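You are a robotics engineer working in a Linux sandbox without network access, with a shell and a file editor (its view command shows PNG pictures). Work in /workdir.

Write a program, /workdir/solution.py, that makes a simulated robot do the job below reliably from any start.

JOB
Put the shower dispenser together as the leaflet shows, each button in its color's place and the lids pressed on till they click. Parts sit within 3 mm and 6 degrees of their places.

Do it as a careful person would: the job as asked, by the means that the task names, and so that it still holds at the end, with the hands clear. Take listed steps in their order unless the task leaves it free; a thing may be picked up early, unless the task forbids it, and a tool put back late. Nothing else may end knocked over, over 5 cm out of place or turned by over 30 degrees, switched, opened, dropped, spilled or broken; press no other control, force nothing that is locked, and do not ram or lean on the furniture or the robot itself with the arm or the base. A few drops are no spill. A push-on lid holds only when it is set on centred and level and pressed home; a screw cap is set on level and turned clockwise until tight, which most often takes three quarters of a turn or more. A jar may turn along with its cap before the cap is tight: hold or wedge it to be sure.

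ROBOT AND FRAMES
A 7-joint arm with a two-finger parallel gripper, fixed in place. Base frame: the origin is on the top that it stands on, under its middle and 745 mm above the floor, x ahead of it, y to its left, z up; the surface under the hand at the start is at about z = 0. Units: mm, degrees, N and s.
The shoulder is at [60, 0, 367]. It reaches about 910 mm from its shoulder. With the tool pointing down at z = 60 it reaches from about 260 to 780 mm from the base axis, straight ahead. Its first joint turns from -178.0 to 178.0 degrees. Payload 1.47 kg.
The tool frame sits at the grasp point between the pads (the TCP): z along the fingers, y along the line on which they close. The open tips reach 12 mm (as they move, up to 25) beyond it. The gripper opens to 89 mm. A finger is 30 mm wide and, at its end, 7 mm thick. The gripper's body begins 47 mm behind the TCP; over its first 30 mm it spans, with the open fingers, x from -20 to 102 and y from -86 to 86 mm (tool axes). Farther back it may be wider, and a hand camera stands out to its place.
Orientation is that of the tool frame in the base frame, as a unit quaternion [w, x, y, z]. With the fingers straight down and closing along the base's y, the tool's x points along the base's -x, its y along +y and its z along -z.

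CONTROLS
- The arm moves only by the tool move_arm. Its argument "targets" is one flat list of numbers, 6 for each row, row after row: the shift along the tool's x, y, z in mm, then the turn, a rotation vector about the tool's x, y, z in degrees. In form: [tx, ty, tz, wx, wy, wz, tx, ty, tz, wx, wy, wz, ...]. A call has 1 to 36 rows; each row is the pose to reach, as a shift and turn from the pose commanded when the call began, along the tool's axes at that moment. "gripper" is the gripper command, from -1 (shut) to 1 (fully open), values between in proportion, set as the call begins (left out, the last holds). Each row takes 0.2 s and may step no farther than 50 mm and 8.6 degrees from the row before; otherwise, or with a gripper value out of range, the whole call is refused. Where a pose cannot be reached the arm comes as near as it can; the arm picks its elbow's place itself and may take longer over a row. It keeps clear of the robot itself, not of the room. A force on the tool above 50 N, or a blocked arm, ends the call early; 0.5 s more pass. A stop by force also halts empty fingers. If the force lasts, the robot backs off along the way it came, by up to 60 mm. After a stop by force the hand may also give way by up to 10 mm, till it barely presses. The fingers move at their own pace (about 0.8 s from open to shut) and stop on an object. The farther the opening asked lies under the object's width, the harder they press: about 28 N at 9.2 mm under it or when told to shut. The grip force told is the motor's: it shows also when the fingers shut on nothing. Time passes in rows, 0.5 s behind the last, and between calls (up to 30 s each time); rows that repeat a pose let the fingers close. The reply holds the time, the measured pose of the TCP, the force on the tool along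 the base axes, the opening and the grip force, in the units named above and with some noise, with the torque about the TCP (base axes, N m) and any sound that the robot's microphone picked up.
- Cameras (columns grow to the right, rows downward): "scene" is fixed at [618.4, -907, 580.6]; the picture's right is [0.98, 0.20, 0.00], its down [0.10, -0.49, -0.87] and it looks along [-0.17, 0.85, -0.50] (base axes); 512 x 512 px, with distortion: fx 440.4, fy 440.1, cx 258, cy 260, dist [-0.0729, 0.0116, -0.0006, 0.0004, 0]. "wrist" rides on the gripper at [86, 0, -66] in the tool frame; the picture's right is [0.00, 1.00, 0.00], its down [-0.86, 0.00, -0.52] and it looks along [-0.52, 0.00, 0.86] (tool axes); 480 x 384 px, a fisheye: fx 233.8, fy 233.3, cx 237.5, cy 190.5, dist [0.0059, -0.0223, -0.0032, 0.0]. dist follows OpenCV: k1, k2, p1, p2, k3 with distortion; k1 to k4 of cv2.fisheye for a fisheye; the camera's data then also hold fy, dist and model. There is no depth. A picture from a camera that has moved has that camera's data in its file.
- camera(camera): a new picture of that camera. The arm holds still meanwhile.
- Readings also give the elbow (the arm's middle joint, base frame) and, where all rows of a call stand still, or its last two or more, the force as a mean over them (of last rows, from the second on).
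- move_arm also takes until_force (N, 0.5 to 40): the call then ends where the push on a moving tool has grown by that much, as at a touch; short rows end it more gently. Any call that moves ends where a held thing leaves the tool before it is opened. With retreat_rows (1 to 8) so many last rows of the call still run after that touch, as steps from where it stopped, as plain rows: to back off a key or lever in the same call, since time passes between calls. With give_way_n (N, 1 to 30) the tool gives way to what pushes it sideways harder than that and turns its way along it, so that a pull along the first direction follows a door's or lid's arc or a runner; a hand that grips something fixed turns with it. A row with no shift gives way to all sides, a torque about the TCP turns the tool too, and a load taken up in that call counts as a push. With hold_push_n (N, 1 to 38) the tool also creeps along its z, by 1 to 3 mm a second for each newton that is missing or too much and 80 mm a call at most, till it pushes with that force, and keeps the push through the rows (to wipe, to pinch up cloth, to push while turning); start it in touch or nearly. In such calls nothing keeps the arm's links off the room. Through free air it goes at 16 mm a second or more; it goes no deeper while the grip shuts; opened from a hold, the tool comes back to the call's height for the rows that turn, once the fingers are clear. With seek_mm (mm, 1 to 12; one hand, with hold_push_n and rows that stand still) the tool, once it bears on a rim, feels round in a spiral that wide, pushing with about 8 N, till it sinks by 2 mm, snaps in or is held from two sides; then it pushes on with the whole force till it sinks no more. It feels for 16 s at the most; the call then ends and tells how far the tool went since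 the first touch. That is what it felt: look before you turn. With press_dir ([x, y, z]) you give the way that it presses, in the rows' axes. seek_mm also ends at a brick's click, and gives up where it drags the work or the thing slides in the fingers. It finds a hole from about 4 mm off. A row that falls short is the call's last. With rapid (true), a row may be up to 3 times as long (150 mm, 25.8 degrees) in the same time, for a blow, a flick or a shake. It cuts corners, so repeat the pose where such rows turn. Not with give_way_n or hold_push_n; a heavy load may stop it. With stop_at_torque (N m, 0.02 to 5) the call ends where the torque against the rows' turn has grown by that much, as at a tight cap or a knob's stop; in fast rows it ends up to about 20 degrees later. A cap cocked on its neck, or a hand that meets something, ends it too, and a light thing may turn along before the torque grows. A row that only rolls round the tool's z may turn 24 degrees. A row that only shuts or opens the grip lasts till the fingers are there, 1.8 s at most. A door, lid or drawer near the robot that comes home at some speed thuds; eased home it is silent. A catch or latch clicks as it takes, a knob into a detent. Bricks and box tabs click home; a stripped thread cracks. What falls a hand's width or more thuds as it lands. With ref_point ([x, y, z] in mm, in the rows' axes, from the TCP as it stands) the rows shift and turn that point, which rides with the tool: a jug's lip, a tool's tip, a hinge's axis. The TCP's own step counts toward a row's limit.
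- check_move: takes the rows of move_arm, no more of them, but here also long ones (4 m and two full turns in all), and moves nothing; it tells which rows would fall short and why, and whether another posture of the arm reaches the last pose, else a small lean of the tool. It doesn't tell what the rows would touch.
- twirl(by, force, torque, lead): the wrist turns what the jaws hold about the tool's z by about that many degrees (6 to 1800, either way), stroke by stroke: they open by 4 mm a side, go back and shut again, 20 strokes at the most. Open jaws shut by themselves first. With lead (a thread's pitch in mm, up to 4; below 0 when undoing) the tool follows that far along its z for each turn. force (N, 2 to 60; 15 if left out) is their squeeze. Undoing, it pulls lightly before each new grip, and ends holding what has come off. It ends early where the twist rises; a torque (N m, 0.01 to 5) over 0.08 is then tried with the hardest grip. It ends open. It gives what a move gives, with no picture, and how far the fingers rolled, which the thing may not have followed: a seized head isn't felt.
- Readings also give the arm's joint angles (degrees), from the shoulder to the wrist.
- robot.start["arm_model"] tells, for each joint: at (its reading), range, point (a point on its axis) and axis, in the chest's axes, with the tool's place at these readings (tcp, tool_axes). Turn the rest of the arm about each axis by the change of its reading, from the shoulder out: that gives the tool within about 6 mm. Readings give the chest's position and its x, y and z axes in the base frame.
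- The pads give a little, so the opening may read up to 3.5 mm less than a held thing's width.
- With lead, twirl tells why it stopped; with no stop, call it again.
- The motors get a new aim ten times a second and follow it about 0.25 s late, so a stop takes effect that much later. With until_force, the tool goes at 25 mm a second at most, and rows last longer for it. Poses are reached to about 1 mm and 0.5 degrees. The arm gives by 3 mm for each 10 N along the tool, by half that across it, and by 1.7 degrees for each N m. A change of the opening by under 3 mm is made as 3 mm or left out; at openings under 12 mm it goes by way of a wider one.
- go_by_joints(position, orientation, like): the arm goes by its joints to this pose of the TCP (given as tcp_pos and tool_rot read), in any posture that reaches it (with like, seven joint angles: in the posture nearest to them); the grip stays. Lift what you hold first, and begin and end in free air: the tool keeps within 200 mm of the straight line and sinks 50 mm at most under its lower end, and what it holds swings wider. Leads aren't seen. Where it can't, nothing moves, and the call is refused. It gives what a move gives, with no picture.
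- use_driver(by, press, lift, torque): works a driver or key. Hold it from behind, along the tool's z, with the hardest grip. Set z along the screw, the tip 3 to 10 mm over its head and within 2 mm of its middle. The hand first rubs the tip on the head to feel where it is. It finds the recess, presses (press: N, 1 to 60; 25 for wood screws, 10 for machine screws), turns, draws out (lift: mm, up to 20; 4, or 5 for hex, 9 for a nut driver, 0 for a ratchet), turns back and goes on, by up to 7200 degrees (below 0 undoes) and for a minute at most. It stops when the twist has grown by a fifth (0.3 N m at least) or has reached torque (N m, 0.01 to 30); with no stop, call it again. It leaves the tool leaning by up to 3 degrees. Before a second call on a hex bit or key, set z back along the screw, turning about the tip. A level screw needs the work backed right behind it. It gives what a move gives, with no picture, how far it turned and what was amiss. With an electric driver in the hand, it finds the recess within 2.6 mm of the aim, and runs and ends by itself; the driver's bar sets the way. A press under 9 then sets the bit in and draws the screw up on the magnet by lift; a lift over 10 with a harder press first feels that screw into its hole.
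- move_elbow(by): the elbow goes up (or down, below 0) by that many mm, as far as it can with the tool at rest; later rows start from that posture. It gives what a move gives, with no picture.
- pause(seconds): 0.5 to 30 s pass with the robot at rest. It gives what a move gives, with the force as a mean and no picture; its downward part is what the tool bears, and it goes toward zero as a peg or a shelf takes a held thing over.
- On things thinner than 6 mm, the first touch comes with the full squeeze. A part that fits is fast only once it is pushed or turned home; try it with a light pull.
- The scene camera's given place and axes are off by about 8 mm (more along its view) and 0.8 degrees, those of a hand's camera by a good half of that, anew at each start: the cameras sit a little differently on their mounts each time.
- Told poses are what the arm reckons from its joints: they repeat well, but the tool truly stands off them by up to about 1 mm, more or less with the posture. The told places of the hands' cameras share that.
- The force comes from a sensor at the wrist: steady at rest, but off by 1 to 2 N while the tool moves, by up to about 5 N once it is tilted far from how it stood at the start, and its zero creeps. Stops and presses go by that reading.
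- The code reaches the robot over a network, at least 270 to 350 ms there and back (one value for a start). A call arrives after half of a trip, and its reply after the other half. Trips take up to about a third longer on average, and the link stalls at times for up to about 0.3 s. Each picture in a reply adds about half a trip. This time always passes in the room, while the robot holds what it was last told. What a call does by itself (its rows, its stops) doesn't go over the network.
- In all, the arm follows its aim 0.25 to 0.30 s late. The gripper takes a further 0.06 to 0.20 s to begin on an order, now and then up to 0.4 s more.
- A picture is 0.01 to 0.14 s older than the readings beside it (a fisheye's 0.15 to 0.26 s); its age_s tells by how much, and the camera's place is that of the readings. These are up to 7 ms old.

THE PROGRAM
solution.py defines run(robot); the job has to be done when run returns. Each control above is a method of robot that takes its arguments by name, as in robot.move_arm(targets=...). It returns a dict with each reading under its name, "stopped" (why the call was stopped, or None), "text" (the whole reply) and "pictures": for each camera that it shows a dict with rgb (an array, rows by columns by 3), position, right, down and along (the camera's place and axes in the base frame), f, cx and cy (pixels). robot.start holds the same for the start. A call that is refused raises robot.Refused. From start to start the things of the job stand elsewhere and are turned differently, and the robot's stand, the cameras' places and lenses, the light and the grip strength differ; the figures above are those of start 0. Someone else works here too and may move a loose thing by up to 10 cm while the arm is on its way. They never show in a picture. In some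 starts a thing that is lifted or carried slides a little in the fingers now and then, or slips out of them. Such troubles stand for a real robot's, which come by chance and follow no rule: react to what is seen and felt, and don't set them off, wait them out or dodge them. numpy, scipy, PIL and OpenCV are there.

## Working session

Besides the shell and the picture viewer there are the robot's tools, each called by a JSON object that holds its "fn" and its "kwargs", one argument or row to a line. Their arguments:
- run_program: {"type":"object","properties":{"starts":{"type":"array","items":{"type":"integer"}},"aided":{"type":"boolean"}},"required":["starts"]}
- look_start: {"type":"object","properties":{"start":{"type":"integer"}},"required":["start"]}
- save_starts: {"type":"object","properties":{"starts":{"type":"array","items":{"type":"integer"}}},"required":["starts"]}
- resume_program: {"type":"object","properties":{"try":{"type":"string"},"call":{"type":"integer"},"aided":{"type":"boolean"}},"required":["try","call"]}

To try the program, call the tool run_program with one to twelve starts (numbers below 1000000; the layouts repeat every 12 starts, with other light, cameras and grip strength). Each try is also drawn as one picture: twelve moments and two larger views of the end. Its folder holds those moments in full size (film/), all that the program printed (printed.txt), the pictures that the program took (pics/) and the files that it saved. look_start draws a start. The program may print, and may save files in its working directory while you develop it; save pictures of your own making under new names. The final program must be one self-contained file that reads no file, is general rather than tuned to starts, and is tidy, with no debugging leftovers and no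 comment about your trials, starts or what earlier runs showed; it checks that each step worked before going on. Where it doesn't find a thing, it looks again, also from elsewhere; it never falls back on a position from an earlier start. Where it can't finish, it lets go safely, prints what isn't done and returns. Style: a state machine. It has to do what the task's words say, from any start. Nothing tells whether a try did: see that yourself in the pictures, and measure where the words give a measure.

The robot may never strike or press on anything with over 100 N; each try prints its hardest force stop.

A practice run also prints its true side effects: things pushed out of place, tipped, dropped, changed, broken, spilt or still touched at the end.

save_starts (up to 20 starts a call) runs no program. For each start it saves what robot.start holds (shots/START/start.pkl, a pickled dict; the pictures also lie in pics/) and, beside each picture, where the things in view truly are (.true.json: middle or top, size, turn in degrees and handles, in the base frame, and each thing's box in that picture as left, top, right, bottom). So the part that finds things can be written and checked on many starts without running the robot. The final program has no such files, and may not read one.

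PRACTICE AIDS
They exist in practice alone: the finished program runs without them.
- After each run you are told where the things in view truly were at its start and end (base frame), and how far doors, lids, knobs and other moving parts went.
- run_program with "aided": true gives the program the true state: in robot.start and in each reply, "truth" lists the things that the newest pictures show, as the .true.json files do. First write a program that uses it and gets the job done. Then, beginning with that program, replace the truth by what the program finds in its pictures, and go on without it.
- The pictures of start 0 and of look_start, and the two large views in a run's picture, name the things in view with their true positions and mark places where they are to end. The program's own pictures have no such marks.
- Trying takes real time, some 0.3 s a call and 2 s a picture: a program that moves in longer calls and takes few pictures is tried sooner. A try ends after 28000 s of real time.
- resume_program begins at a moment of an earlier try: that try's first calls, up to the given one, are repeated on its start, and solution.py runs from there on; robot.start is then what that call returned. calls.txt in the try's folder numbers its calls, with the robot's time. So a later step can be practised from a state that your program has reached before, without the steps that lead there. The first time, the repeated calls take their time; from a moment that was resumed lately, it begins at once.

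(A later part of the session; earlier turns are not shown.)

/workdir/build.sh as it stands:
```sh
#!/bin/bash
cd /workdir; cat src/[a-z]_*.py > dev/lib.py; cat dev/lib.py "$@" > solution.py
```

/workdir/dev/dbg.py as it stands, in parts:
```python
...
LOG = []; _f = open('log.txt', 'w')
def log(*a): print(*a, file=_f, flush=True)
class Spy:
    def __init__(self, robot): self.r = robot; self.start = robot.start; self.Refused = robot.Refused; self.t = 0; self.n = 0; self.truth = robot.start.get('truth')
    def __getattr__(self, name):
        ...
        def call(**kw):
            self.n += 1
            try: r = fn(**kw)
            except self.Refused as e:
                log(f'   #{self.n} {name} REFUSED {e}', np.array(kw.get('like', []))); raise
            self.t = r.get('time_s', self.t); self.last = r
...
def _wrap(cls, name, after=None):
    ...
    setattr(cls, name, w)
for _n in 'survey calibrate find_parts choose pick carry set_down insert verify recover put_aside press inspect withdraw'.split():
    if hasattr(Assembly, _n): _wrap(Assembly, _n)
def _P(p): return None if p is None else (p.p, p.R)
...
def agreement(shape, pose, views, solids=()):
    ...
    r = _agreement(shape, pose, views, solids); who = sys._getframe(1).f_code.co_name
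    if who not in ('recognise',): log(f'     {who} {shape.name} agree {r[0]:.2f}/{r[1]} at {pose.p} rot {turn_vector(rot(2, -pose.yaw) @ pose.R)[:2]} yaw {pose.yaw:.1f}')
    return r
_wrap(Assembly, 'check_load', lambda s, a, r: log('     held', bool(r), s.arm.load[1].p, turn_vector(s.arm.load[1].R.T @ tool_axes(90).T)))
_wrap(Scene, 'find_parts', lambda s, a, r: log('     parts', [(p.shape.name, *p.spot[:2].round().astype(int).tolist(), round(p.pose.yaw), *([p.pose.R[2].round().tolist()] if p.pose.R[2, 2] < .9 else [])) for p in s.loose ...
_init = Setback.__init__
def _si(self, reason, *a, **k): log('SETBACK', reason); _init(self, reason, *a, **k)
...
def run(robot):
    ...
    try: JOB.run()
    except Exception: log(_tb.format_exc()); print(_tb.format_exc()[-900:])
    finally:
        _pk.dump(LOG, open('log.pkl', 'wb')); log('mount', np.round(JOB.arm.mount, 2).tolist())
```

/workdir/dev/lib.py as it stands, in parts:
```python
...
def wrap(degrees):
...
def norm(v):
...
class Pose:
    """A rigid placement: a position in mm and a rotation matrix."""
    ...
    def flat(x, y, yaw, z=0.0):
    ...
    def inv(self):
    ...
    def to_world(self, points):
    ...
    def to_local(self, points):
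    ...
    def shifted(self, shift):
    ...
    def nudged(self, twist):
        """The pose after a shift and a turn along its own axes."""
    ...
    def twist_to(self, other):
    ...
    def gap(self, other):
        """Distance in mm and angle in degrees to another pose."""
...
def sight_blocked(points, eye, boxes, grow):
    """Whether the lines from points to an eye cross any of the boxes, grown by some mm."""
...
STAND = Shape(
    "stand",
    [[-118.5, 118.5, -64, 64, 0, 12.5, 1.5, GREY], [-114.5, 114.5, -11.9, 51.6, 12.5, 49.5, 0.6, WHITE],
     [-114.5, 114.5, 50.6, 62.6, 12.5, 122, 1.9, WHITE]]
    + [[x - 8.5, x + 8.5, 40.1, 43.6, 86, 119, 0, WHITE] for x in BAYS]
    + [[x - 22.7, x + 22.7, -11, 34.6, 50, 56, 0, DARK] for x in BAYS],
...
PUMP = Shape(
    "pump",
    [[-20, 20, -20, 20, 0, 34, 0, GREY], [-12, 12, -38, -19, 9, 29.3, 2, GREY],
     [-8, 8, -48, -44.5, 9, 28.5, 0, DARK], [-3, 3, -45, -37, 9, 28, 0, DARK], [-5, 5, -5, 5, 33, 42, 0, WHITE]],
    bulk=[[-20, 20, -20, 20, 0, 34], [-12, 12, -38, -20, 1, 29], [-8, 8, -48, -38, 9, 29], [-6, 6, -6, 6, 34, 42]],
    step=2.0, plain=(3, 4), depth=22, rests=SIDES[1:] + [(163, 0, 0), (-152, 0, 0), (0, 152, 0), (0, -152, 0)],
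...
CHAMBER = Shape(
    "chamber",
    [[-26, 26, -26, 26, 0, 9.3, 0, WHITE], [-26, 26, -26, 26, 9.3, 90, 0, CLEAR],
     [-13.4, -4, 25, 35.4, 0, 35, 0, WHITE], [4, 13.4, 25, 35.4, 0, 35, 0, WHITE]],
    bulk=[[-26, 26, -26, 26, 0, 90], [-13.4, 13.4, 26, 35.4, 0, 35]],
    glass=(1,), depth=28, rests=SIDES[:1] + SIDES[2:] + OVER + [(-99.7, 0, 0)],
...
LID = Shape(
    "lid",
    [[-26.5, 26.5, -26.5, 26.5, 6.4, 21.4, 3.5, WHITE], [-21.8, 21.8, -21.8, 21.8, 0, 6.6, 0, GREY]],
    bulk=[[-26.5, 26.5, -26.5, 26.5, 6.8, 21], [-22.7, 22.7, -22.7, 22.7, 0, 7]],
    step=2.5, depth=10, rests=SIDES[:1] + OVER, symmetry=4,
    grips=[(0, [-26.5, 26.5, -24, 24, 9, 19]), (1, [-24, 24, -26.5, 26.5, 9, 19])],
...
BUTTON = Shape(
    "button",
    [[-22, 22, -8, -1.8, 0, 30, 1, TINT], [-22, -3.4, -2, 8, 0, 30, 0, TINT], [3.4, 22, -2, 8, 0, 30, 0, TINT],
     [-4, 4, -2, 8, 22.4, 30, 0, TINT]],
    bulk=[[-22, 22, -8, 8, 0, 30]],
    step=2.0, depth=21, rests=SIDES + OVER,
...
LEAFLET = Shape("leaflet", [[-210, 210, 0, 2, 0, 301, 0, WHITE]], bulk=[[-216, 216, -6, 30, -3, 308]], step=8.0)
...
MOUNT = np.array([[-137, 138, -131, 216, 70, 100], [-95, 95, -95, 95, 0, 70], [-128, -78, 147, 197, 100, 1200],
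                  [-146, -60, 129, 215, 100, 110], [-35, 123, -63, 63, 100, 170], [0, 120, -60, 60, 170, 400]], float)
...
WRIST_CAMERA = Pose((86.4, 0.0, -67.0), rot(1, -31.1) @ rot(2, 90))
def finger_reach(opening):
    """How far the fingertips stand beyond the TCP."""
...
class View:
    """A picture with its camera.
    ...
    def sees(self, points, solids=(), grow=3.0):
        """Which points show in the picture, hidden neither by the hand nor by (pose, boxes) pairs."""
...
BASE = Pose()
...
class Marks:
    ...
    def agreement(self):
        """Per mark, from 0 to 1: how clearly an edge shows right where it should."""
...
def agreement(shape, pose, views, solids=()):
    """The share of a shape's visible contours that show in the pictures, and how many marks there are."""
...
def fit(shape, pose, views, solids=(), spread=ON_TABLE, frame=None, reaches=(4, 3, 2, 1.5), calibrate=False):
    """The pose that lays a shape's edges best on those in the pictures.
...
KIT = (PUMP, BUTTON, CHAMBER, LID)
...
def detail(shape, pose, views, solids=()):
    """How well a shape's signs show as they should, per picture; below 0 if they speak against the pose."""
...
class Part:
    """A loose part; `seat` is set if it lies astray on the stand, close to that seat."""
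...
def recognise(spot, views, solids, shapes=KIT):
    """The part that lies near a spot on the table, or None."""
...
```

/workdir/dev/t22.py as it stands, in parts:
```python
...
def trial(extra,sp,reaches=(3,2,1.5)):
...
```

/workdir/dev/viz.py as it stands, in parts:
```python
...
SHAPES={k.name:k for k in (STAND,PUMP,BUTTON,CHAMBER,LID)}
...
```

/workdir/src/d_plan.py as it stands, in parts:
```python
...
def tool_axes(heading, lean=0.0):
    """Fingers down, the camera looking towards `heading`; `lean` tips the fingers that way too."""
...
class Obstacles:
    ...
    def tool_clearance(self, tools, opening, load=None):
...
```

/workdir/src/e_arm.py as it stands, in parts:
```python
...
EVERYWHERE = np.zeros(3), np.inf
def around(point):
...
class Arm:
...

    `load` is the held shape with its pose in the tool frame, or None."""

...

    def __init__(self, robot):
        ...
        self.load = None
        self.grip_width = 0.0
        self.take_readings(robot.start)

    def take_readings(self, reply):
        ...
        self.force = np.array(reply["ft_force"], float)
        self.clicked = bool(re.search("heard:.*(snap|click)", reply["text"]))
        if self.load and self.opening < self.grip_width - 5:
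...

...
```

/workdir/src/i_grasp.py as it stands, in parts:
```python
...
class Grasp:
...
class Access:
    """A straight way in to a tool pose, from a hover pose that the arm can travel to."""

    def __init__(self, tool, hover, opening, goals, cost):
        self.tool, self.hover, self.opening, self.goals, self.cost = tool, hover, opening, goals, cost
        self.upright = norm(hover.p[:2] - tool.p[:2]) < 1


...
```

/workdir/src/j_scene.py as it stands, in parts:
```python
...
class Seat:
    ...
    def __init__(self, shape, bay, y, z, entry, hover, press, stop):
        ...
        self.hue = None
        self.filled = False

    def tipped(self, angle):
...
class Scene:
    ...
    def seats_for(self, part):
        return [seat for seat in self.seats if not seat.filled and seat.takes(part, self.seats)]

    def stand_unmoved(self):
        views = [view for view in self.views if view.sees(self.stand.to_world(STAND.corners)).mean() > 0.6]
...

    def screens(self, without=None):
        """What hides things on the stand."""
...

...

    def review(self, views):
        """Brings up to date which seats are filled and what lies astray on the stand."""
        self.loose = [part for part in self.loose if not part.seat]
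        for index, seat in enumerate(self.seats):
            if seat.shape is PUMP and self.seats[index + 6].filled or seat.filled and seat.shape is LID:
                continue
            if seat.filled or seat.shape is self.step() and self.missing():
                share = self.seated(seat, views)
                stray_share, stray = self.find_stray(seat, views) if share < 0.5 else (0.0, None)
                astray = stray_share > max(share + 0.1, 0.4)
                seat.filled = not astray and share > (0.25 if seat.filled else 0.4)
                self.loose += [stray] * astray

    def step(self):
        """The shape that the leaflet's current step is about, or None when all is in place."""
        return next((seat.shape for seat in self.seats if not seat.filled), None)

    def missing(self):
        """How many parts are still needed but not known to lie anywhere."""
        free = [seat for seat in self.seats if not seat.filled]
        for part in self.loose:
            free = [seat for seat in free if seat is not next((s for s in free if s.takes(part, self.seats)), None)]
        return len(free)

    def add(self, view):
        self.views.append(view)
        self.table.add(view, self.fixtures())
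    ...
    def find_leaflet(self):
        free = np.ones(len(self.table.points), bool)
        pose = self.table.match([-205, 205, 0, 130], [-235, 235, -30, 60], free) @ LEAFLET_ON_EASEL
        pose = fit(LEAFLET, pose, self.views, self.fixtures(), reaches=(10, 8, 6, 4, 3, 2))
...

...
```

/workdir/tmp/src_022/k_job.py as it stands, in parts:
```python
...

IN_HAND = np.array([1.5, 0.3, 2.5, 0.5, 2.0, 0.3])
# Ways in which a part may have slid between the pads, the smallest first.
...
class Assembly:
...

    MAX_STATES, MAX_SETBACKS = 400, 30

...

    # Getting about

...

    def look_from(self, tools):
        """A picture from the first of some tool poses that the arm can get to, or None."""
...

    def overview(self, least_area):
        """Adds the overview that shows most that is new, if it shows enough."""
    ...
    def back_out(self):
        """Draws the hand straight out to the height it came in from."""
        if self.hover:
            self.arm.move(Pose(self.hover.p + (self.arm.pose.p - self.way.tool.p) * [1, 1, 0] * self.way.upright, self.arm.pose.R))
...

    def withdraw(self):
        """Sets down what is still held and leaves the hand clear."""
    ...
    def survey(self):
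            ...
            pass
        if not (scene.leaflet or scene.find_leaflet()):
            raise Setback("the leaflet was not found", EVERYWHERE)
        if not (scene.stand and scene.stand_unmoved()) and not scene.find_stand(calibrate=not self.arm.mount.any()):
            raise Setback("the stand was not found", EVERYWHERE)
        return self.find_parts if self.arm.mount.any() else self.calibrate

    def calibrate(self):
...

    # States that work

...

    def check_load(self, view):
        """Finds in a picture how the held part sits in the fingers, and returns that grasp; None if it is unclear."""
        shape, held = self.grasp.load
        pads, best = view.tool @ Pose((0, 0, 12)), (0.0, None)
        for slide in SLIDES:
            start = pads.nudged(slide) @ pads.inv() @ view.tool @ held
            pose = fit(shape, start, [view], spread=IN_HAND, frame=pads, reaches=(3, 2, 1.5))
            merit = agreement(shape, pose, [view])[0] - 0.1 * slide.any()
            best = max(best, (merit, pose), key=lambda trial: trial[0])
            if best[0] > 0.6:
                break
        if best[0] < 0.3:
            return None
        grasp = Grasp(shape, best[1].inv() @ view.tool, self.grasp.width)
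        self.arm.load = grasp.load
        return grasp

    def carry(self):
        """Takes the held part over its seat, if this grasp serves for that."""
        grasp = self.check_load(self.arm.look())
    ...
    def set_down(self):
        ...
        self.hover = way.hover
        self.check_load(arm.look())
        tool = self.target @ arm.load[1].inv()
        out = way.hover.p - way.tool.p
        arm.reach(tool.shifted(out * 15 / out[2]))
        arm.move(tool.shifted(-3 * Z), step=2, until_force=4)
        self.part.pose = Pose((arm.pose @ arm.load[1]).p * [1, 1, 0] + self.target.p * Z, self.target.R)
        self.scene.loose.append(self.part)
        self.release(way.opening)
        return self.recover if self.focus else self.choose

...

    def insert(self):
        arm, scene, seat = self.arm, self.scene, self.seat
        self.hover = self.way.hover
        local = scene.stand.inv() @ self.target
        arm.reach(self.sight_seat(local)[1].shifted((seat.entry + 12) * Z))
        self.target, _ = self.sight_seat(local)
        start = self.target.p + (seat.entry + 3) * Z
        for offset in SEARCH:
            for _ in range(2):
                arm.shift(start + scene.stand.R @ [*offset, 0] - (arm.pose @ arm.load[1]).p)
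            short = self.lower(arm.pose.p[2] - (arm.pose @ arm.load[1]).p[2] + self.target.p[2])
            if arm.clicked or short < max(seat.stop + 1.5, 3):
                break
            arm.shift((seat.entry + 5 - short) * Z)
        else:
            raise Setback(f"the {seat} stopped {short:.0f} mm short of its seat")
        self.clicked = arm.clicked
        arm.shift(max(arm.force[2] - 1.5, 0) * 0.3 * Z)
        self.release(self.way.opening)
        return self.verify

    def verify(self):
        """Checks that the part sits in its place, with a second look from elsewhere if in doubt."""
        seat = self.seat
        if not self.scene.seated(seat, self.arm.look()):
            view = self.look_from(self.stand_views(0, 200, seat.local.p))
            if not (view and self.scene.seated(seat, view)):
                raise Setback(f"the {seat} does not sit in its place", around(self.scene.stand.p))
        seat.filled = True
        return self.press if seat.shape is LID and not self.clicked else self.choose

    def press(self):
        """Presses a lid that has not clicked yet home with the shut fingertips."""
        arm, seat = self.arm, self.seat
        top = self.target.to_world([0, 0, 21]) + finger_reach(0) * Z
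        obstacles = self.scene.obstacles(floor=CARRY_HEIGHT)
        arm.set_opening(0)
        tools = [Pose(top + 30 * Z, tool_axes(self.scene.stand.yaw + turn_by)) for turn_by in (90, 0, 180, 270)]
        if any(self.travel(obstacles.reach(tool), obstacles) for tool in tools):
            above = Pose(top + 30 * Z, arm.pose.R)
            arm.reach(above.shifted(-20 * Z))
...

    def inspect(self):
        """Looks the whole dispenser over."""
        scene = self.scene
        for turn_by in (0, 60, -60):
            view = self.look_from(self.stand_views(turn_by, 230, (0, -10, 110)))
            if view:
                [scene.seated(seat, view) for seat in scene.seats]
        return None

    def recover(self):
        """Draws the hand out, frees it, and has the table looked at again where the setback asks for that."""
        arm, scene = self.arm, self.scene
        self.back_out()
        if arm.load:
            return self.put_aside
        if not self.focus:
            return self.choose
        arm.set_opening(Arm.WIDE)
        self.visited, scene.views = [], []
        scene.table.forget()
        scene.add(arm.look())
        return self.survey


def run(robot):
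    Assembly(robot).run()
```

```bash
cd /workdir && python3 - <<'E'
def sub(f,a,b,n=1):
    s=open(f).read(); assert a in s,(f,a); open(f,'w').write(s.replace(a,b,n))
def between(f,a,b,new):
    s=open(f).read(); i=s.index(a); j=s.index(b,i); open(f,'w').write(s[:i]+new+s[j:])
f='src/j_scene.py'
between(f,'    def review','    def step','''    def review(self, views):
        """Brings up to date which seats are filled and what lies astray on the stand."""
        self.loose = [part for part in self.loose if not part.seat]
        step = self.step()
        for seat in reversed(self.seats):
            covers = [other for other in self.seats if other.filled and other.shape is CHAMBER]
            covers += [part.seat for part in self.loose if part.seat]
            sought = seat.shape is step and any(other.shape is step for other in self.missing())
            if (seat.filled or sought) and not (seat.shape is PUMP and any(other.bay == seat.bay for other in covers)):
                share = self.seated(seat, views)
                stray_share, stray = self.find_stray(seat, views) if share < 0.5 else (0.0, None)
                astray = stray_share > max(share + 0.1, 0.4)
                seat.filled = not astray and share > (0.25 if seat.filled else 0.4)
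                seat.clicked &= seat.filled
                self.loose += [stray] * int(astray)

''')
between(f,'    def missing','    def add','''    def missing(self):
        """The free seats for which no part is known to lie anywhere."""
        free = [seat for seat in self.seats if not seat.filled]
        for part in self.loose:
            taken = next((seat for seat in free if seat.takes(part, self.seats)), None)
            free = [seat for seat in free if seat is not taken]
        return free

''')
sub(f,"        self.filled = False\n","        self.filled = self.clicked = False\n")
sub(f,'''        return [seat for seat in self.seats if not seat.filled and seat.takes(part, self.seats)]''','''        return [seat for seat in self.seats if not seat.filled and seat.takes(part, self.seats)]''')

f='src/e_arm.py'
sub(f,'''        self.clicked = bool(re.search("heard:.*(snap|click)", reply["text"]))''','''        self.clicked |= bool(re.search("heard:.*(snap|click)", reply["text"]))''')
sub(f,"        self.grip_width = 0.0\n","        self.grip_width = 0.0\n        self.clicked = False\n")
sub(f,'''    `load` is the held shape with its pose in the tool frame, or None."""''','''    `load` is the held shape with its pose in the tool frame, or None. `clicked` is set when a snap is heard."""''')

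f='src/k_job.py'
sub(f,"IN_HAND = np.array([1.5, 0.3, 2.5, 0.5, 2.0, 0.3])","IN_HAND = np.array([1.2, 0.3, 1.2, 0.5, 2.0, 0.3])")
between(f,'    MAX_STATES, MAX','    # Getting about','''    MAX_STATES, MAX_SETBACKS_IN_A_ROW = 400, 8

    def __init__(self, robot):
        self.robot, self.arm, self.scene = robot, Arm(robot), Scene()
        self.focus, self.visited = EVERYWHERE, []
        self.part = self.grasp = self.way = self.seat = self.target = self.hover = None

    def run(self):
        state, setbacks, progress = self.begin, 0, 0
        for _ in range(self.MAX_STATES):
            try:
                state = state()
            except (Setback, self.robot.Refused) as setback:
                print(f"Setback: {setback}.")
                filled = sum(seat.filled for seat in self.scene.seats)
                setbacks, progress = 1 if filled > progress else setbacks + 1, max(filled, progress)
                self.focus = getattr(setback, "focus", None) or self.focus
                state = self.recover if setbacks < self.MAX_SETBACKS_IN_A_ROW else None
            if not state:
                break
        self.withdraw()
        left = [str(seat) for seat in self.scene.seats if not seat.filled or seat.shape is LID and not seat.clicked]
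        print(f"Not done: {', '.join(left)}." if left else "The dispenser is put together.")

''')
between(f,'    def look_from','    def overview','''    def look_from(self, tools, showing=None):
        """A picture from the first of some tool poses that the arm can get to and that shows some points, or None."""
        scene = self.scene
        obstacles = scene.obstacles(floor=CARRY_HEIGHT)
        for tool in tools:
            if showing is not None and any(
                    sight_blocked(pose.to_local(showing), pose.to_local((tool @ WRIST_CAMERA).p), boxes, 3.0).mean() > 0.15
                    for pose, boxes in scene.fixtures() + scene.others(self.part)):
                continue
            if obstacles.tool_clearance([tool], self.arm.opening) > 15:
                goals = [goal for goal in obstacles.reach(tool) if goal[1] < 8]
                if self.travel(goals[:3], obstacles):
                    return self.arm.look()
        return None

''')
sub(f,'''        return self.find_parts if self.arm.mount.any() else self.calibrate
''','''        if not self.arm.mount.any():
            return self.calibrate
        return self.inspect if norm(scene.stand.p - self.focus[0]) < self.focus[1] + 60 else self.find_parts
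''')
between(f,'    # States that work','    def check_load','''    def inspect(self):
        """Looks the stand over from three sides."""
        scene = self.scene
        views = [view for turn_by in (-50, 0, 50) if (view := self.look_from(self.stand_views(turn_by, 230, (0, -10, 100))))]
        if len(views) < 2:
            raise Setback("the stand could not be seen from close by", EVERYWHERE)
        scene.refit_stand(views)
        scene.review(views)
        if self.focus:
            return self.find_parts
        if scene.step():
            raise Setback("a part has left its place", around(scene.stand.p))
        return None

    def examine(self):
        """Makes sure from two sides which way round the chosen part lies."""
        scene, part = self.scene, self.part
        middle, level = part.pose.to_world(part.shape.middle), max(part.pose.R.T[:2], key=lambda axis: norm(axis[:2]))
        views = []
        for side in np.degrees(np.arctan2(level[1], level[0])) + [0, 90]:
            headings = sorted([side, side + 180], key=lambda heading: -tool_axes(heading)[:, 0] @ self.arm.pose.R[:, 0])
            tools = [self.aimed_at(middle, heading + aside, distance, lean) for aside in (0, 25, -25)
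                     for distance, lean in ((250, 5), (310, 5), (260, -12)) for heading in headings]
            views += filter(None, [self.look_from(tools, part.pose.to_world(part.shape.corners))])
        if views:
            found = recognise(part.spot, views, scene.fixtures() + scene.others(part), [part.shape])
            if not found:
                raise Setback(f"the {part.shape.name} is not where it was seen", around(part.spot))
            part.pose, part.hue = found.pose, found.hue
        part.examined = True
        return self.choose

    # States that work

    def choose(self):
        """Picks the next part of the leaflet's current step, and how to take it."""
        scene = self.scene
        for seat in scene.seats:
            if seat.shape is LID and seat.filled and not seat.clicked:
                self.seat = seat
                return self.press
        step = scene.step()
        if step is None:
            return self.inspect
        parts = [part for part in scene.loose if part.shape is step]
        for part in sorted(parts, key=lambda part: (not part.seat, part is not self.part, norm(part.spot - scene.stand.p))):
            if not part.examined:
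                self.part = part
                return self.examine
            planner = Planner(scene, part, margin=1.5)
            for _, grasp, way, seat in planner.plans(scene.seats_for(part))[:6]:
                if self.travel(way.goals[:4], planner.travel, way.opening):
                    self.part, self.grasp, self.way, self.seat = part, grasp, way, seat
                    return self.pick
        raise Setback(f"no {step.name} was found within reach", EVERYWHERE)

    def locate(self, views):
        """Brings the chosen part's pose up to date from close pictures."""
        scene, part = self.scene, self.part
        solids = scene.screens() if part.seat else scene.fixtures() + scene.others(part)
        pose = fit(part.shape, part.pose, views, solids, *((ASTRAY / 2, part.pose) if part.seat else ()))
        if agreement(part.shape, pose, views[-1:], solids)[0] < 0.4 or detail(part.shape, pose, views, solids) < -0.3:
            raise Setback(f"the {part.shape.name} is not where it was seen", around(part.spot))
        part.pose = pose

    def pick(self):
        arm, scene, part, grasp, way = self.arm, self.scene, self.part, self.grasp, self.way
        arm.move(way.hover, opening=way.opening, settle=3)
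        views = [arm.look()]
        self.locate(views)
        scene.failed.append(way.tool)
        if not arm.can_run(arm.rows(part.pose @ grasp.tool, 15.0)):
            raise Setback(f"the arm cannot get down to the {part.shape.name} this way")
        self.hover = way.hover
        out = way.hover.p - way.tool.p
        out *= (part.shape.depth + 14) / out[2]
        arm.reach((part.pose @ grasp.tool).shifted(out))
        views.append(arm.look())
        self.locate(views)
        tool = part.pose @ grasp.tool
        arm.move(tool.shifted(out * 0.8), settle=0)
        arm.move(tool, step=5, until_force=7)
        if arm.pose.gap(tool)[0] > 2.5:
            raise Setback(f"the fingers met something on their way to the {part.shape.name}", around(part.spot))
        arm.set_opening(0)
        if not -4 < arm.opening - grasp.width < 2:
            arm.set_opening(way.opening)
            raise Setback(f"the fingers did not close on the {part.shape.name}", around(part.spot))
        arm.load, arm.grip_width = grasp.load, arm.opening
        scene.failed.pop()
        scene.loose.remove(part)
        if part.seat and part.shape is BUTTON and part.pose.R[2, 2] < 0.98:
            return self.straighten
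        part.seat = None
        self.back_out()
        return self.carry

    def straighten(self):
        """Swings a held button that has pulled its pump forward back up, and the pump with it."""
        arm, stand, seat = self.arm, self.scene.stand, self.part.seat
        self.seat, self.part.seat = seat, None
        local = stand.inv() @ arm.pose @ arm.load[1]
        angle = np.degrees(np.arctan2(local.R[2, 1], local.R[1, 1]))
        rest = seat.tipped(angle).twist_to(local)
        for share in np.linspace(1, 0, 7)[1:]:
            if arm.move(stand @ seat.tipped(angle * share).nudged(rest * share) @ self.grasp.tool, step=2, until_force=12):
                break
        self.hover = arm.pose.shifted((seat.hover - seat.local.p[2]) * Z)
        self.release(self.way.opening)
        return self.verify

''')
between(f,'    def check_load','    def carry','''    def check_load(self, view):
        """Finds in a picture how the held part sits in the fingers, and returns that grasp; None if it is unclear."""
        (shape, held), solids = self.arm.load, self.scene.screens()
        pads, best = view.tool @ Pose((0, 0, 12)), (0.0, view.tool @ held)
        if agreement(shape, best[1], [view], solids)[1] >= 25:
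            for slide in SLIDES:
                start = pads.nudged(slide) @ pads.inv() @ view.tool @ held
                pose = fit(shape, start, [view], solids, spread=IN_HAND, frame=pads, reaches=(3, 2, 1.5))
                merit = agreement(shape, pose, [view], solids)[0] - 0.1 * slide.any()
                best = max(best, (merit, pose), key=lambda trial: trial[0])
                if best[0] > 0.55:
                    break
            if best[0] < 0.3:
                return None
        grasp = Grasp(shape, best[1].inv() @ view.tool, self.grasp.width)
        self.arm.load = grasp.load
        return grasp

''')
between(f,'    def insert','    def recover','''    def insert(self):
        arm, scene, seat = self.arm, self.scene, self.seat
        local = scene.stand.inv() @ self.target
        above = self.sight_seat(local)[1].shifted((seat.entry + 12) * Z)
        scene.failed.append(self.way.tool)
        if not arm.can_run(arm.rows(above.shifted(-(seat.entry + 12) * Z), 15.0)):
            raise Setback(f"the arm cannot get down to the place of the {seat} this way")
        self.hover = self.way.hover
        arm.reach(above)
        self.target, _ = self.sight_seat(local)
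        start, arm.clicked = self.target.p + (seat.entry + 3) * Z, False
        for offset in SEARCH:
            for _ in range(2):
                arm.shift(start + scene.stand.R @ [*offset, 0] - (arm.pose @ arm.load[1]).p)
            short = self.lower(arm.pose.p[2] - (arm.pose @ arm.load[1]).p[2] + self.target.p[2])
            if arm.clicked or short < 3:
                break
            arm.shift((seat.entry + 5 - short) * Z)
        else:
            self.part.examined = False
            raise Setback(f"the {seat} stopped {short:.0f} mm short of its seat")
        scene.failed.pop()
        seat.clicked = arm.clicked
        arm.shift(max(arm.force[2] - 1.5, 0) * 0.3 * Z)
        self.release(self.way.opening)
        return self.verify

    def verify(self):
        """Checks that the part sits in its place."""
        if self.scene.seated(self.seat, [self.arm.look()]) < 0.45:
            raise Setback(f"the {self.seat} does not show in its place", around(self.scene.stand.p))
        self.seat.filled = True
        return self.choose

    def press(self):
        """Presses a lid that has not clicked yet home with the shut fingertips."""
        arm, scene, seat = self.arm, self.scene, self.seat
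        top = (scene.stand @ seat.local).to_world([0, 0, 21]) + finger_reach(0) * Z
        obstacles = scene.obstacles(floor=CARRY_HEIGHT)
        arm.set_opening(0)
        tools = [Pose(top + 30 * Z, tool_axes(scene.stand.yaw + turn_by)) for turn_by in (90, 0, 180, 270)]
        if not any(self.travel(obstacles.reach(tool), obstacles) for tool in tools):
            raise Setback(f"there is no way to the {seat}")
        arm.clicked = False
        arm.reach(Pose(top + 12 * Z, arm.pose.R))
        arm.move(Pose(top - 15 * Z, arm.pose.R), step=1, until_force=35)
        arm.move(Pose(top + 12 * Z, arm.pose.R))
        arm.move(Pose(top - 5 * Z, arm.pose.R), step=1, until_force=3)
        seat.clicked = arm.clicked or abs(arm.pose.p[2] - top[2]) < 2
        arm.move(Pose(top + 60 * Z, arm.pose.R), opening=Arm.WIDE)
        if not seat.clicked:
            raise Setback(f"the {seat} did not click", around(scene.stand.p))
        return self.verify

''')
sub('src/j_scene.py','    def screens','''    def refit_stand(self, views):
        stand = fit(STAND, self.stand, views, [(BASE, MOUNT), *self.built()])
        if agreement(STAND, stand, views, [(BASE, MOUNT), *self.built()])[0] < 0.4:
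            raise Setback("the stand is not where it was seen", around(self.stand.p))
        self.stand = stand

    def screens''')
E
grep -n "missing()" src/*.py
```

```text
src/j_scene.py:123:            sought = seat.shape is step and any(other.shape is step for other in self.missing())
src/j_scene.py:213:            if thickness.max() < 1.0 or not self.missing():
src/j_scene.py:218:            before = self.missing()
src/j_scene.py:222:                if self.missing() == before:
src/k_job.py:178:        if scene.missing() and self.focus is not EVERYWHERE:
src/k_job.py:181:        while scene.missing() and self.overview(1500):
```

```bash
cd /workdir && python3 - <<'E'
def sub(f,a,b,n=1):
    s=open(f).read(); assert a in s,(f,a); open(f,'w').write(s.replace(a,b,n))
def between(f,a,b,new):
    s=open(f).read(); i=s.index(a); j=s.index(b,i); open(f,'w').write(s[:i]+new+s[j:])
f='src/i_grasp.py'
sub(f,'''    """A straight way in to a tool pose, from a hover pose that the arm can travel to."""''','''    """A straight way in to a tool pose, from a hover pose that the arm can travel to.

    `exit` is the step out for each mm of height, and the height of the hover pose."""''')
sub(f,"        self.upright = norm(hover.p[:2] - tool.p[:2]) < 1\n","        self.exit = (hover.p - tool.p) / (hover.p - tool.p)[2], hover.p[2]\n")
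f='src/k_job.py'
sub(f,"self.target = self.hover = None","self.target = self.exit = None")
between(f,"        if self.hover:","    def withdraw",'''        if self.exit:
            (out, height), self.exit = self.exit, None
            self.arm.move(self.arm.pose.shifted(out * (height - self.arm.pose.p[2])))

''')
sub(f,'''        self.hover = way.hover
        out = way.hover.p - way.tool.p
        out *= (part.shape.depth + 14) / out[2]
''','''        self.exit, out = way.exit, way.exit[0] * (part.shape.depth + 14)
''')
sub(f,"        self.hover = arm.pose.shifted((seat.hover - seat.local.p[2]) * Z)\n","        self.exit = Z, arm.pose.p[2] + seat.hover - seat.local.p[2]\n")
sub(f,'''        self.hover = way.hover
        self.check_load(arm.look())
        tool = self.target @ arm.load[1].inv()
        out = way.hover.p - way.tool.p
        arm.reach(tool.shifted(out * 15 / out[2]))
''','''        self.check_load(arm.look())
        tool = self.target @ arm.load[1].inv()
        self.scene.failed.append(way.tool)
        if not arm.can_run(arm.rows(tool, 15.0)):
            raise Setback(f"the arm cannot set the {self.part.shape.name} down this way")
        self.scene.failed.pop()
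        self.exit = way.exit
        arm.reach(tool.shifted(way.exit[0] * 15))
''')
sub(f,"        self.hover = self.way.hover\n","        self.exit = self.way.exit\n")
sub(f,'''        if not (scene.leaflet or scene.find_leaflet()):''','''        if not scene.unmoved(LEAFLET, scene.leaflet, 0.2) and not scene.find_leaflet():''')
sub(f,"if not (scene.stand and scene.stand_unmoved()) and not","if not scene.unmoved(STAND, scene.stand, 0.4) and not")
f='src/j_scene.py'
between(f,"    def stand_unmoved","    def refit_stand",'''    def unmoved(self, shape, pose, least):
        """Whether the stand or the leaflet has been found, and no picture tells against its pose."""
        if not pose:
            return False
        solids = [(BASE, MOUNT)] + (self.built() if self.stand else [])
        views = [view for view in self.views if view.sees(pose.to_world(shape.corners), solids).mean() > 0.6]
        return not views or agreement(shape, fit(shape, pose, views, solids), views, solids)[0] > least

''')
sub(f,'''        free = np.ones(len(self.table.points), bool)
        pose = self.table.match''','''        self.leaflet, free = None, np.ones(len(self.table.points), bool)
        pose = self.table.match''')
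f='dev/dbg.py'
sub(f,"            self.n += 1\n","            self.n += 1\n            if self.t > CAP[0]: raise Capped()\n")
sub(f,"log(f'   #{self.n} {name} REFUSED","self.n -= 1; log(f'   #{self.n} {name} REFUSED")
sub(f,"class Spy:","CAP = [1800]; STATES = {}\nclass Capped(Exception): pass\nclass Spy:")
sub(f,"            else:\n                extra","            elif name == 'check_move': log(f'   #{self.n} check', r['text'][:150]) if 'short' in r['text'] else None\n            else:\n                extra")
sub(f,"press inspect withdraw","press inspect withdraw examine straighten")
sub(f,"'missing', s.missing()","'missing', len(s.missing())")
sub(f,"if who not in ('recognise',):","if who not in ('recognise', 'find_stray') and not (who == 'check_load' and sys._getframe(1).f_locals.get('slide', X).any()):")
sub(f,"_init = Setback.__init__",'''_wrap(Scene, 'review', lambda s, a, r: log('     review', ''.join('x' if t.filled else '.' for t in s.seats), [(str(p.seat), *(s.stand @ p.seat.local).twist_to(p.pose).round(1).tolist()) for p in s.loose if p.seat]))
_choose = Assembly.choose
def _ch(self):
    sc = self.scene; t = sc.table
    STATES[self.robot.n] = dict(mount=self.arm.mount, stand=_P(sc.stand), leaflet=_P(sc.leaflet), frame=_P(t.frame), half=t.half, wood=np.packbits(t.wood), open=np.packbits(t.open),
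        seats=[(s.filled, s.clicked, s.hue) for s in sc.seats], loose=[(p.shape.name, _P(p.pose), p.hue, p.examined, p.seat and sc.seats.index(p.seat)) for p in sc.loose])
    log(f'   state {self.robot.n}')
    return _choose(self)
Assembly.choose = _ch
def restore(job, run, n):
    d = _pk.load(open(f'/workdir/runs/{run}/states.pkl', 'rb'))[n]; sc = job.scene; t = sc.table; job.robot.n = n
    job.arm.mount, sc.stand, sc.leaflet, t.frame, t.half = d['mount'], Pose(*d['stand']), Pose(*d['leaflet']), Pose(*d['frame']), d['half']
    t.wood, t.open = (np.unpackbits(d[k])[:len(t.points)].astype(bool) for k in ('wood', 'open'))
    for s, v in zip(sc.seats, d['seats']): s.filled, s.clicked, s.hue = v
    for name, p, h, e, k in d['loose']:
        part = Part({s.name: s for s in KIT}[name], Pose(*p), None if k is None else sc.seats[k]); part.hue, part.examined = h, e; sc.loose.append(part)
    job.focus = None; job.begin = job.choose
_init = Setback.__init__''')
sub(f,"    except Exception: log","    except Capped: print('CAPPED')\n    except Exception: log")
sub(f,"        _pk.dump(LOG,","        _pk.dump(STATES, open('states.pkl', 'wb')); _pk.dump(LOG,")
E
grep -n "hover\b" src/k_job.py | cut -c1-140; ./build.sh dev/dbg.py; export OMP_NUM_THREADS=1; cat > dev/t23.py <<'E'
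import sys; sys.path.insert(0,'/workdir/dev')
from viz import *
D=pickle.load(open('dev/close.pkl','rb'))
res={}
for k,d in D.items():
    sh=SHAPES[d['name']]; vs=[View(*x) for x in d['views']]; P=fit(sh,Pose(*d['pose']),vs)
    t=time.time(); p=recognise(P.to_world(sh.middle)*[1,1,0],vs,[],[sh]); dt=time.time()-t
    ok=p and p.pose.R[2,2]>.9 and abs((wrap(p.pose.yaw-P.yaw)+180/sh.symmetry)%(360/sh.symmetry)-180/sh.symmetry)<5
    res.setdefault(sh.name,[]).append(f"{detail(sh,P,vs):.1f}/{detail(sh,P@Pose.flat(0,0,180),vs):.1f}{'' if ok else '!'}")
for n,v in res.items(): print(n,' '.join(v))
print(dt)
E
python3 dev/t23.py
```

```text
253:        arm.move(way.hover, opening=way.opening, settle=3)
291:        self.exit = Z, arm.pose.p[2] + seat.hover - seat.local.p[2]
pump 2.0/2.0 2.0/2.0 2.0/2.0 1.5/1.5 2.0/2.0 2.0/2.0 0.0/0.0 2.0/2.0 2.0/2.0 1.8/1.8 2.0/2.0 2.0/2.0 2.0/2.0 1.0/1.0 2.0/2.0 2.0/2.0 1.9/1.9 0.4/0.4 2.0/2.0 2.0/2.0 2.0/2.0 2.0/2.0 2.0/2.0 2.0/2.0 2.0/2.0 0.6/0.6 2.0/2.0 1.1/1.1 0.2/0.2 0.0/0.0 0.5/0.5 1.0/1.0 2.0/2.0
button 2.3/0.7 2.3/0.7 3.2/0.4 2.2/0.7 3.1/0.6 4.0/0.0 3.5/0.2 2.7/0.8 3.5/0.2 2.3/0.7 2.7/1.0 4.0/0.0 3.2/0.4 3.4/0.2 2.5/-0.4 4.0/0.0 1.0/1.0 3.5/0.2 3.3/0.5 3.5/0.2 3.4/0.4 2.2/1.0 3.5/0.2 3.5/0.2
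chamber 0.0/0.0 0.0/0.0 0.0/0.0 0.0/0.0 0.0/0.0 0.0/0.0!
lid 1.6/1.6 2.0/2.0 2.0/2.0 1.3/1.3 1.8/1.8 1.9/1.9
0.43132948875427246
```

```bash
cd /workdir && sed -i 's/ < 0.4 or detail(part.shape, pose, views, solids) < -0.3:/ < 0.4:/' src/k_job.py && cat > dev/x3.py <<'E'


def tweak(job):
    rng = np.random.default_rng(); CAP[0] = 1300
    verify, insert = job.verify, job.insert
    def ins():
        if job.seat.shape is BUTTON:
            dy, job.seat.stop = rng.choice([-1.2, 0, 1.2]), rng.choice([1.0, -0.5, -2.0])
            SEARCH[0] = (0, dy); log(f'TRIAL dy {dy} stop {job.seat.stop}')
        return insert()
    def ver():
        seat = job.seat
        try: nxt = verify()
        finally:
            if seat.shape is BUTTON:
                ts = [t for t in job.robot.truth if 'button' in t['name'] or t['name'] == 'pump']
                log('RESULT', [(t['name'][:3], *job.scene.stand.to_local(t['centre']).round(1).tolist()) for t in ts if abs(job.scene.stand.to_local(t['centre'])[0] - seat.local.p[0]) < 15 and t['centre'][2] > 35])
        if seat.shape is BUTTON:
            seat.filled = False; job.part = Part(BUTTON, job.scene.stand @ seat.local, seat); job.scene.loose.append(job.part)
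        return nxt
    job.verify, job.insert = ver, ins
    job.MAX_SETBACKS_IN_A_ROW = 14
E
./build.sh dev/dbg.py dev/x3.py
```

```text
(no output)
```

{"fn": "run_program", "kwargs": {
  "starts": [12,14,15,17,18,19],
  "aided": true
}}

```text
start 12: the program ran to its end; ended at 1301 s after 891 calls; force stops 0; side effects: none; picture: runs/025_start12/film.png
truly, at the start (base frame, mm): dispenser stand middle [370.0, -154.0, 61.0], turned -135.0 degrees; pump middle [166.0, 87.0, 21.0], turned 149.0 degrees; orange button middle [184.0, 224.0, 15.0], turned -41.0 degrees; soap chamber middle [575.0, -181.0, 45.0], turned -52.0 degrees; pump middle [489.0, 175.0, 21.0], turned -90.0 degrees; purple button middle [541.0, -54.0, 15.0], turned -73.0 degrees; soap chamber middle [375.0, 34.0, 45.0], turned 143.0 degrees; pump middle [106.0, 272.0, 21.0], turned 122.0 degrees; green button middle [472.0, 70.0, 15.0], turned -26.0 degrees; soap chamber middle [782.0, -226.0, 45.0], turned 35.0 degrees; chamber lid middle [596.0, -329.0, 11.0], turned 35.0 degrees; chamber lid middle [757.0, -58.0, 11.0], turned 113.0 degrees; chamber lid middle [462.0, -289.0, 11.0], turned 172.0 degrees
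truly, at the end (base frame, mm): dispenser stand middle [370.0, -154.0, 61.0], turned -135.0 degrees; pump middle [424.0, -97.0, 71.0], turned -135.0 degrees; orange button middle [184.0, 224.0, 15.0], turned -41.0 degrees; soap chamber middle [575.0, -181.0, 45.0], turned -52.0 degrees; pump middle [369.0, -152.0, 71.0], turned -135.0 degrees; purple button middle [346.0, -128.0, 71.0], turned -135.0 degrees; soap chamber middle [375.0, 34.0, 45.0], turned 143.0 degrees; pump middle [313.0, -207.0, 71.0], turned -135.0 degrees; green button middle [472.0, 70.0, 15.0], turned -26.0 degrees; soap chamber middle [782.0, -226.0, 45.0], turned 35.0 degrees; chamber lid middle [596.0, -329.0, 11.0], turned 35.0 degrees; chamber lid middle [757.0, -58.0, 11.0], turned 113.0 degrees; chamber lid middle [462.0, -289.0, 11.0], turned 172.0 degrees
CAPPED

start 14: the program ran to its end; ended at 1302 s after 831 calls; force stops 0; side effects: soap button1 is still touched; picture: runs/025_start14/film.png
truly, at the start (base frame, mm): dispenser stand middle [289.0, -389.0, 61.0], turned -173.0 degrees; pump middle [76.0, -215.0, 21.0], turned -52.0 degrees; orange button middle [252.0, 33.0, 15.0], turned -93.0 degrees; soap chamber middle [332.0, -539.0, 45.0], turned -173.0 degrees; pump middle [221.0, -256.0, 21.0], turned 120.0 degrees; purple button middle [112.0, -365.0, 15.0], turned 88.0 degrees; soap chamber middle [383.0, -640.0, 45.0], turned -178.0 degrees; pump middle [203.0, -136.0, 21.0], turned 10.0 degrees; green button middle [183.0, -4.0, 15.0], turned -87.0 degrees; soap chamber middle [279.0, -767.0, 45.0], turned -27.0 degrees; chamber lid middle [-6.0, -394.0, 11.0], turned 164.0 degrees; chamber lid middle [216.0, -532.0, 11.0], turned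 -80.0 degrees; chamber lid middle [199.0, -691.0, 11.0], turned -3.0 degrees
truly, at the end (base frame, mm): dispenser stand middle [289.0, -389.0, 61.0], turned -173.0 degrees; pump middle [212.0, -397.0, 71.0], turned -173.0 degrees; orange button middle [252.0, 33.0, 15.0], turned -93.0 degrees; soap chamber middle [332.0, -539.0, 45.0], turned -173.0 degrees; pump middle [367.0, -378.0, 71.0], turned -173.0 degrees; purple button middle [285.0, -352.0, 82.0], turned -173.0 degrees; soap chamber middle [383.0, -640.0, 45.0], turned -178.0 degrees; pump middle [289.0, -386.0, 71.0], turned -173.0 degrees; green button middle [183.0, -4.0, 15.0], turned -87.0 degrees; soap chamber middle [279.0, -767.0, 45.0], turned -27.0 degrees; chamber lid middle [-6.0, -394.0, 11.0], turned 164.0 degrees; chamber lid middle [216.0, -532.0, 11.0], turned -80.0 degrees; chamber lid middle [199.0, -691.0, 11.0], turned -3.0 degrees; leaflet middle [442.0, -2.0, 133.0], turned -93.0 degrees
Setback: the middle button does not show in its place.
Setback: the middle button does not show in its place.
CAPPED

start 15: the program ran to its end; ended at 1301 s after 800 calls; force stops 0; side effects: soap button1 is still touched; picture: runs/025_start15/film.png
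truly, at the start (base frame, mm): dispenser stand middle [360.0, -45.0, 61.0], turned -57.0 degrees; pump middle [186.0, 195.0, 21.0], turned -111.0 degrees; orange button middle [139.0, 335.0, 15.0], turned -64.0 degrees; soap chamber middle [527.0, 114.0, 45.0], turned -17.0 degrees; pump middle [95.0, 280.0, 21.0], turned -104.0 degrees; purple button middle [459.0, 53.0, 15.0], turned -91.0 degrees; soap chamber middle [799.0, -299.0, 45.0], turned 128.0 degrees; pump middle [275.0, 134.0, 21.0], turned 24.0 degrees; green button middle [166.0, 367.0, 15.0], turned -51.0 degrees; soap chamber middle [588.0, -165.0, 45.0], turned 134.0 degrees; chamber lid middle [675.0, -227.0, 11.0], turned 44.0 degrees; chamber lid middle [465.0, -217.0, 11.0], turned 151.0 degrees; chamber lid middle [612.0, -471.0, 11.0], turned 149.0 degrees
truly, at the end (base frame, mm): dispenser stand middle [360.0, -45.0, 61.0], turned -57.0 degrees; pump middle [359.0, -46.0, 71.0], turned -58.0 degrees; orange button middle [139.0, 335.0, 15.0], turned -64.0 degrees; soap chamber middle [527.0, 114.0, 45.0], turned -17.0 degrees; pump middle [316.0, 20.0, 71.0], turned -57.0 degrees; purple button middle [329.0, -66.0, 95.0], turned -57.0 degrees; soap chamber middle [799.0, -299.0, 45.0], turned 128.0 degrees; pump middle [401.0, -112.0, 71.0], turned -57.0 degrees; green button middle [166.0, 367.0, 15.0], turned -51.0 degrees; soap chamber middle [588.0, -165.0, 45.0], turned 134.0 degrees; chamber lid middle [675.0, -227.0, 11.0], turned 44.0 degrees; chamber lid middle [465.0, -217.0, 11.0], turned 151.0 degrees; chamber lid middle [612.0, -471.0, 11.0], turned 149.0 degrees
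Setback: the middle button stopped 25 mm short of its seat.
Setback: the button is not where it was seen.
CAPPED

start 17: the program ran to its end; ended at 1301 s after 899 calls; force stops 0; side effects: soap button2 is still touched; picture: runs/025_start17/film.png
truly, at the start (base frame, mm): dispenser stand middle [287.0, 301.0, 61.0], turned 88.0 degrees; pump middle [230.0, 106.0, 21.0], turned 7.0 degrees; orange button middle [130.0, 315.0, 15.0], turned 148.0 degrees; soap chamber middle [570.0, 506.0, 45.0], turned -50.0 degrees; pump middle [-184.0, 304.0, 21.0], turned 11.0 degrees; purple button middle [-298.0, 284.0, 15.0], turned -24.0 degrees; soap chamber middle [543.0, 362.0, 45.0], turned -61.0 degrees; green button middle [165.0, 398.0, 15.0], turned -95.0 degrees; soap chamber middle [594.0, 221.0, 45.0], turned -142.0 degrees; chamber lid middle [452.0, 3.0, 11.0], turned -52.0 degrees; chamber lid middle [356.0, 55.0, 11.0], turned 171.0 degrees; chamber lid middle [419.0, 193.0, 11.0], turned -132.0 degrees
truly, at the end (base frame, mm): dispenser stand middle [287.0, 301.0, 61.0], turned 88.0 degrees; pump middle [293.0, 378.0, 71.0], turned 88.0 degrees; orange button middle [130.0, 315.0, 15.0], turned 148.0 degrees; soap chamber middle [570.0, 506.0, 45.0], turned -50.0 degrees; pump middle [286.0, 223.0, 71.0], turned 88.0 degrees; soap chamber middle [543.0, 362.0, 45.0], turned -61.0 degrees; pump middle [290.0, 301.0, 71.0], turned 88.0 degrees; green button middle [326.0, 378.0, 97.0], turned 88.0 degrees; soap chamber middle [594.0, 221.0, 45.0], turned -142.0 degrees; chamber lid middle [452.0, 3.0, 11.0], turned -52.0 degrees; chamber lid middle [356.0, 55.0, 11.0], turned 171.0 degrees; chamber lid middle [419.0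, 193.0, 11.0], turned -132.0 degrees; leaflet middle [-56.0, 540.0, 133.0], turned 2.0 degrees
Setback: the right button does not show in its place.
CAPPED

start 18: the program ran to its end; ended at 1302 s after 877 calls; force stops 0; side effects: none; picture: runs/025_start18/film.png
truly, at the start (base frame, mm): dispenser stand middle [346.0, -238.0, 61.0], turned 93.0 degrees; pump middle [186.0, -70.0, 21.0], turned -91.0 degrees; orange button middle [330.0, -7.0, 15.0], turned -133.0 degrees; soap chamber middle [398.0, -424.0, 45.0], turned -32.0 degrees; pump middle [268.0, 192.0, 21.0], turned -141.0 degrees; purple button middle [237.0, -286.0, 15.0], turned 129.0 degrees; soap chamber middle [226.0, -714.0, 45.0], turned 79.0 degrees; pump middle [249.0, 112.0, 21.0], turned -90.0 degrees; green button middle [391.0, 164.0, 15.0], turned -98.0 degrees; soap chamber middle [214.0, -602.0, 45.0], turned -135.0 degrees; chamber lid middle [124.0, -225.0, 11.0], turned 157.0 degrees; chamber lid middle [176.0, -479.0, 11.0], turned 84.0 degrees; chamber lid middle [171.0, -381.0, 11.0], turned 81.0 degrees; leaflet middle [545.0, -29.0, 133.0], turned -91.0 degrees
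truly, at the end (base frame, mm): dispenser stand middle [346.0, -238.0, 61.0], turned 93.0 degrees; pump middle [353.0, -316.0, 71.0], turned 93.0 degrees; orange button middle [330.0, -7.0, 15.0], turned -133.0 degrees; soap chamber middle [398.0, -424.0, 45.0], turned -32.0 degrees; pump middle [344.0, -161.0, 71.0], turned 93.0 degrees; purple button middle [381.0, -237.0, 72.0], turned 93.0 degrees; soap chamber middle [226.0, -714.0, 45.0], turned 79.0 degrees; pump middle [348.0, -239.0, 71.0], turned 93.0 degrees; green button middle [391.0, 164.0, 15.0], turned -98.0 degrees; soap chamber middle [214.0, -602.0, 45.0], turned -135.0 degrees; chamber lid middle [124.0, -225.0, 11.0], turned 157.0 degrees; chamber lid middle [176.0, -479.0, 11.0], turned 84.0 degrees; chamber lid middle [171.0, -381.0, 11.0], turned 81.0 degrees; leaflet middle [545.0, -29.0, 133.0], turned -91.0 degrees
Setback: the arm cannot get down to the pump this way.
Setback: the button slipped out of the fingers.
CAPPED

start 19: the program ran to its end; ended at 1300 s after 880 calls; force stops 0; side effects: none; picture: runs/025_start19/film.png
truly, at the start (base frame, mm): dispenser stand middle [199.0, 452.0, 61.0], turned -96.0 degrees; pump middle [213.0, 616.0, 21.0], turned -87.0 degrees; orange button middle [334.0, 759.0, 15.0], turned -49.0 degrees; soap chamber middle [279.0, 242.0, 45.0], turned 90.0 degrees; pump middle [316.0, 687.0, 21.0], turned -93.0 degrees; purple button middle [368.0, 420.0, 15.0], turned -9.0 degrees; soap chamber middle [429.0, 272.0, 45.0], turned 101.0 degrees; pump middle [350.0, 531.0, 21.0], turned -179.0 degrees; green button middle [328.0, 606.0, 15.0], turned -22.0 degrees; soap chamber middle [472.0, 59.0, 45.0], turned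 -47.0 degrees; chamber lid middle [383.0, 169.0, 11.0], turned -162.0 degrees; chamber lid middle [175.0, 130.0, 11.0], turned -22.0 degrees; chamber lid middle [361.0, 58.0, 11.0], turned -98.0 degrees
truly, at the end (base frame, mm): dispenser stand middle [199.0, 452.0, 61.0], turned -96.0 degrees; pump middle [205.0, 530.0, 71.0], turned -95.0 degrees; orange button middle [334.0, 759.0, 15.0], turned -49.0 degrees; soap chamber middle [279.0, 242.0, 45.0], turned 90.0 degrees; pump middle [190.0, 375.0, 71.0], turned -95.0 degrees; purple button middle [163.0, 456.0, 72.0], turned -96.0 degrees; soap chamber middle [429.0, 272.0, 45.0], turned 101.0 degrees; pump middle [197.0, 452.0, 71.0], turned -96.0 degrees; green button middle [328.0, 606.0, 15.0], turned -22.0 degrees; soap chamber middle [472.0, 59.0, 45.0], turned -47.0 degrees; chamber lid middle [383.0, 169.0, 11.0], turned -162.0 degrees; chamber lid middle [175.0, 130.0, 11.0], turned -22.0 degrees; chamber lid middle [361.0, 58.0, 11.0], turned -98.0 degrees
Setback: the middle button does not show in its place.
Setback: the middle button stopped 21 mm short of its seat.
CAPPED
```

```bash
cd /workdir && cat > dev/t24.py <<'E'
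import re,sys,collections,numpy as np,glob
tab=collections.defaultdict(list)
for f in sorted(glob.glob(f'/workdir/runs/{sys.argv[1]}_*/log.txt')):
    L=open(f).read().split('\n'); cur=None; out=[]
    for i,l in enumerate(L):
        if l.startswith('TRIAL'): cur=tuple(l.split()[2::2]); ag=None
        if 'seated button agree' in l and cur: ag=float(l.split()[3].split('/')[0])
        if l.startswith('straighten'): out.append(f'STR@{i}')
        if l.startswith('SETBACK'): out.append(f'[{l[8:40]}@{i}]')
        if l.startswith('RESULT'):
            r=eval(l[7:]); b=[x for x in r if x[0]!='pum']
            z=b[0][3] if b else -1
            if cur: tab[cur].append((z,ag))
            else: out.append(f'after {r}')
            cur=None
    print(f[14:-8],' '.join(out))
for k in sorted(tab): print(k,len(tab[k]),' '.join(f'{z:.0f}/{a*100:.0f}' for z,a in tab[k]))
E
python3 dev/t24.py 025
```

```text
025_start12 
025_start14 [the middle button does not show @572] STR@615 after [('pur', 0.0, -34.6, 71.3), ('pum', 0.2, -1.4, 70.3)] [the middle button does not show @834] STR@878 after [('pur', -0.0, -34.4, 71.2), ('pum', 0.2, -1.2, 70.2)]
025_start15 [the middle button stopped 25 mm @610] [the button is not where it was s@641]
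025_start17 [the right button does not show i@656] STR@694 after [('pum', 78.0, -2.6, 70.2), ('gre', 77.3, -35.6, 72.7)]
025_start18 [the arm cannot get down to the p@65] [the button slipped out of the fi@322]
025_start19 [the middle button does not show @278] STR@319 after [('pur', 0.3, -35.3, 71.9), ('pum', 1.0, -2.1, 70.7)] [the middle button stopped 21 mm @1028]
('-1.2', '-0.5') 10 71/78 71/89 48/32 73/87 73/88 72/89 72/87 72/87 72/91 73/72
('-1.2', '-2.0') 13 71/83 70/85 71/88 72/89 72/91 73/83 73/83 73/86 72/89 70/75 73/87 71/77 71/81
('-1.2', '1.0') 6 72/84 50/18 73/94 72/80 72/79 73/73
('0.0', '-0.5') 7 72/86 73/87 71/79 73/90 72/86 72/89 72/77
('0.0', '-2.0') 9 72/88 72/89 72/86 70/84 73/92 73/81 48/11 71/81 50/37
('0.0', '1.0') 10 71/84 71/84 72/77 73/80 72/78 72/85 72/91 72/89 72/78 72/76
('1.2', '-0.5') 11 71/86 71/83 71/88 71/83 71/82 73/82 71/86 71/82 71/86 72/83 71/83
('1.2', '-2.0') 12 70/79 70/82 72/90 72/94 70/83 71/90 73/80 73/80 73/86 72/70 71/79 73/81
('1.2', '1.0') 13 71/83 71/77 69/54 73/86 72/90 73/87 73/86 72/86 72/89 72/90 73/91 72/90 72/91
```

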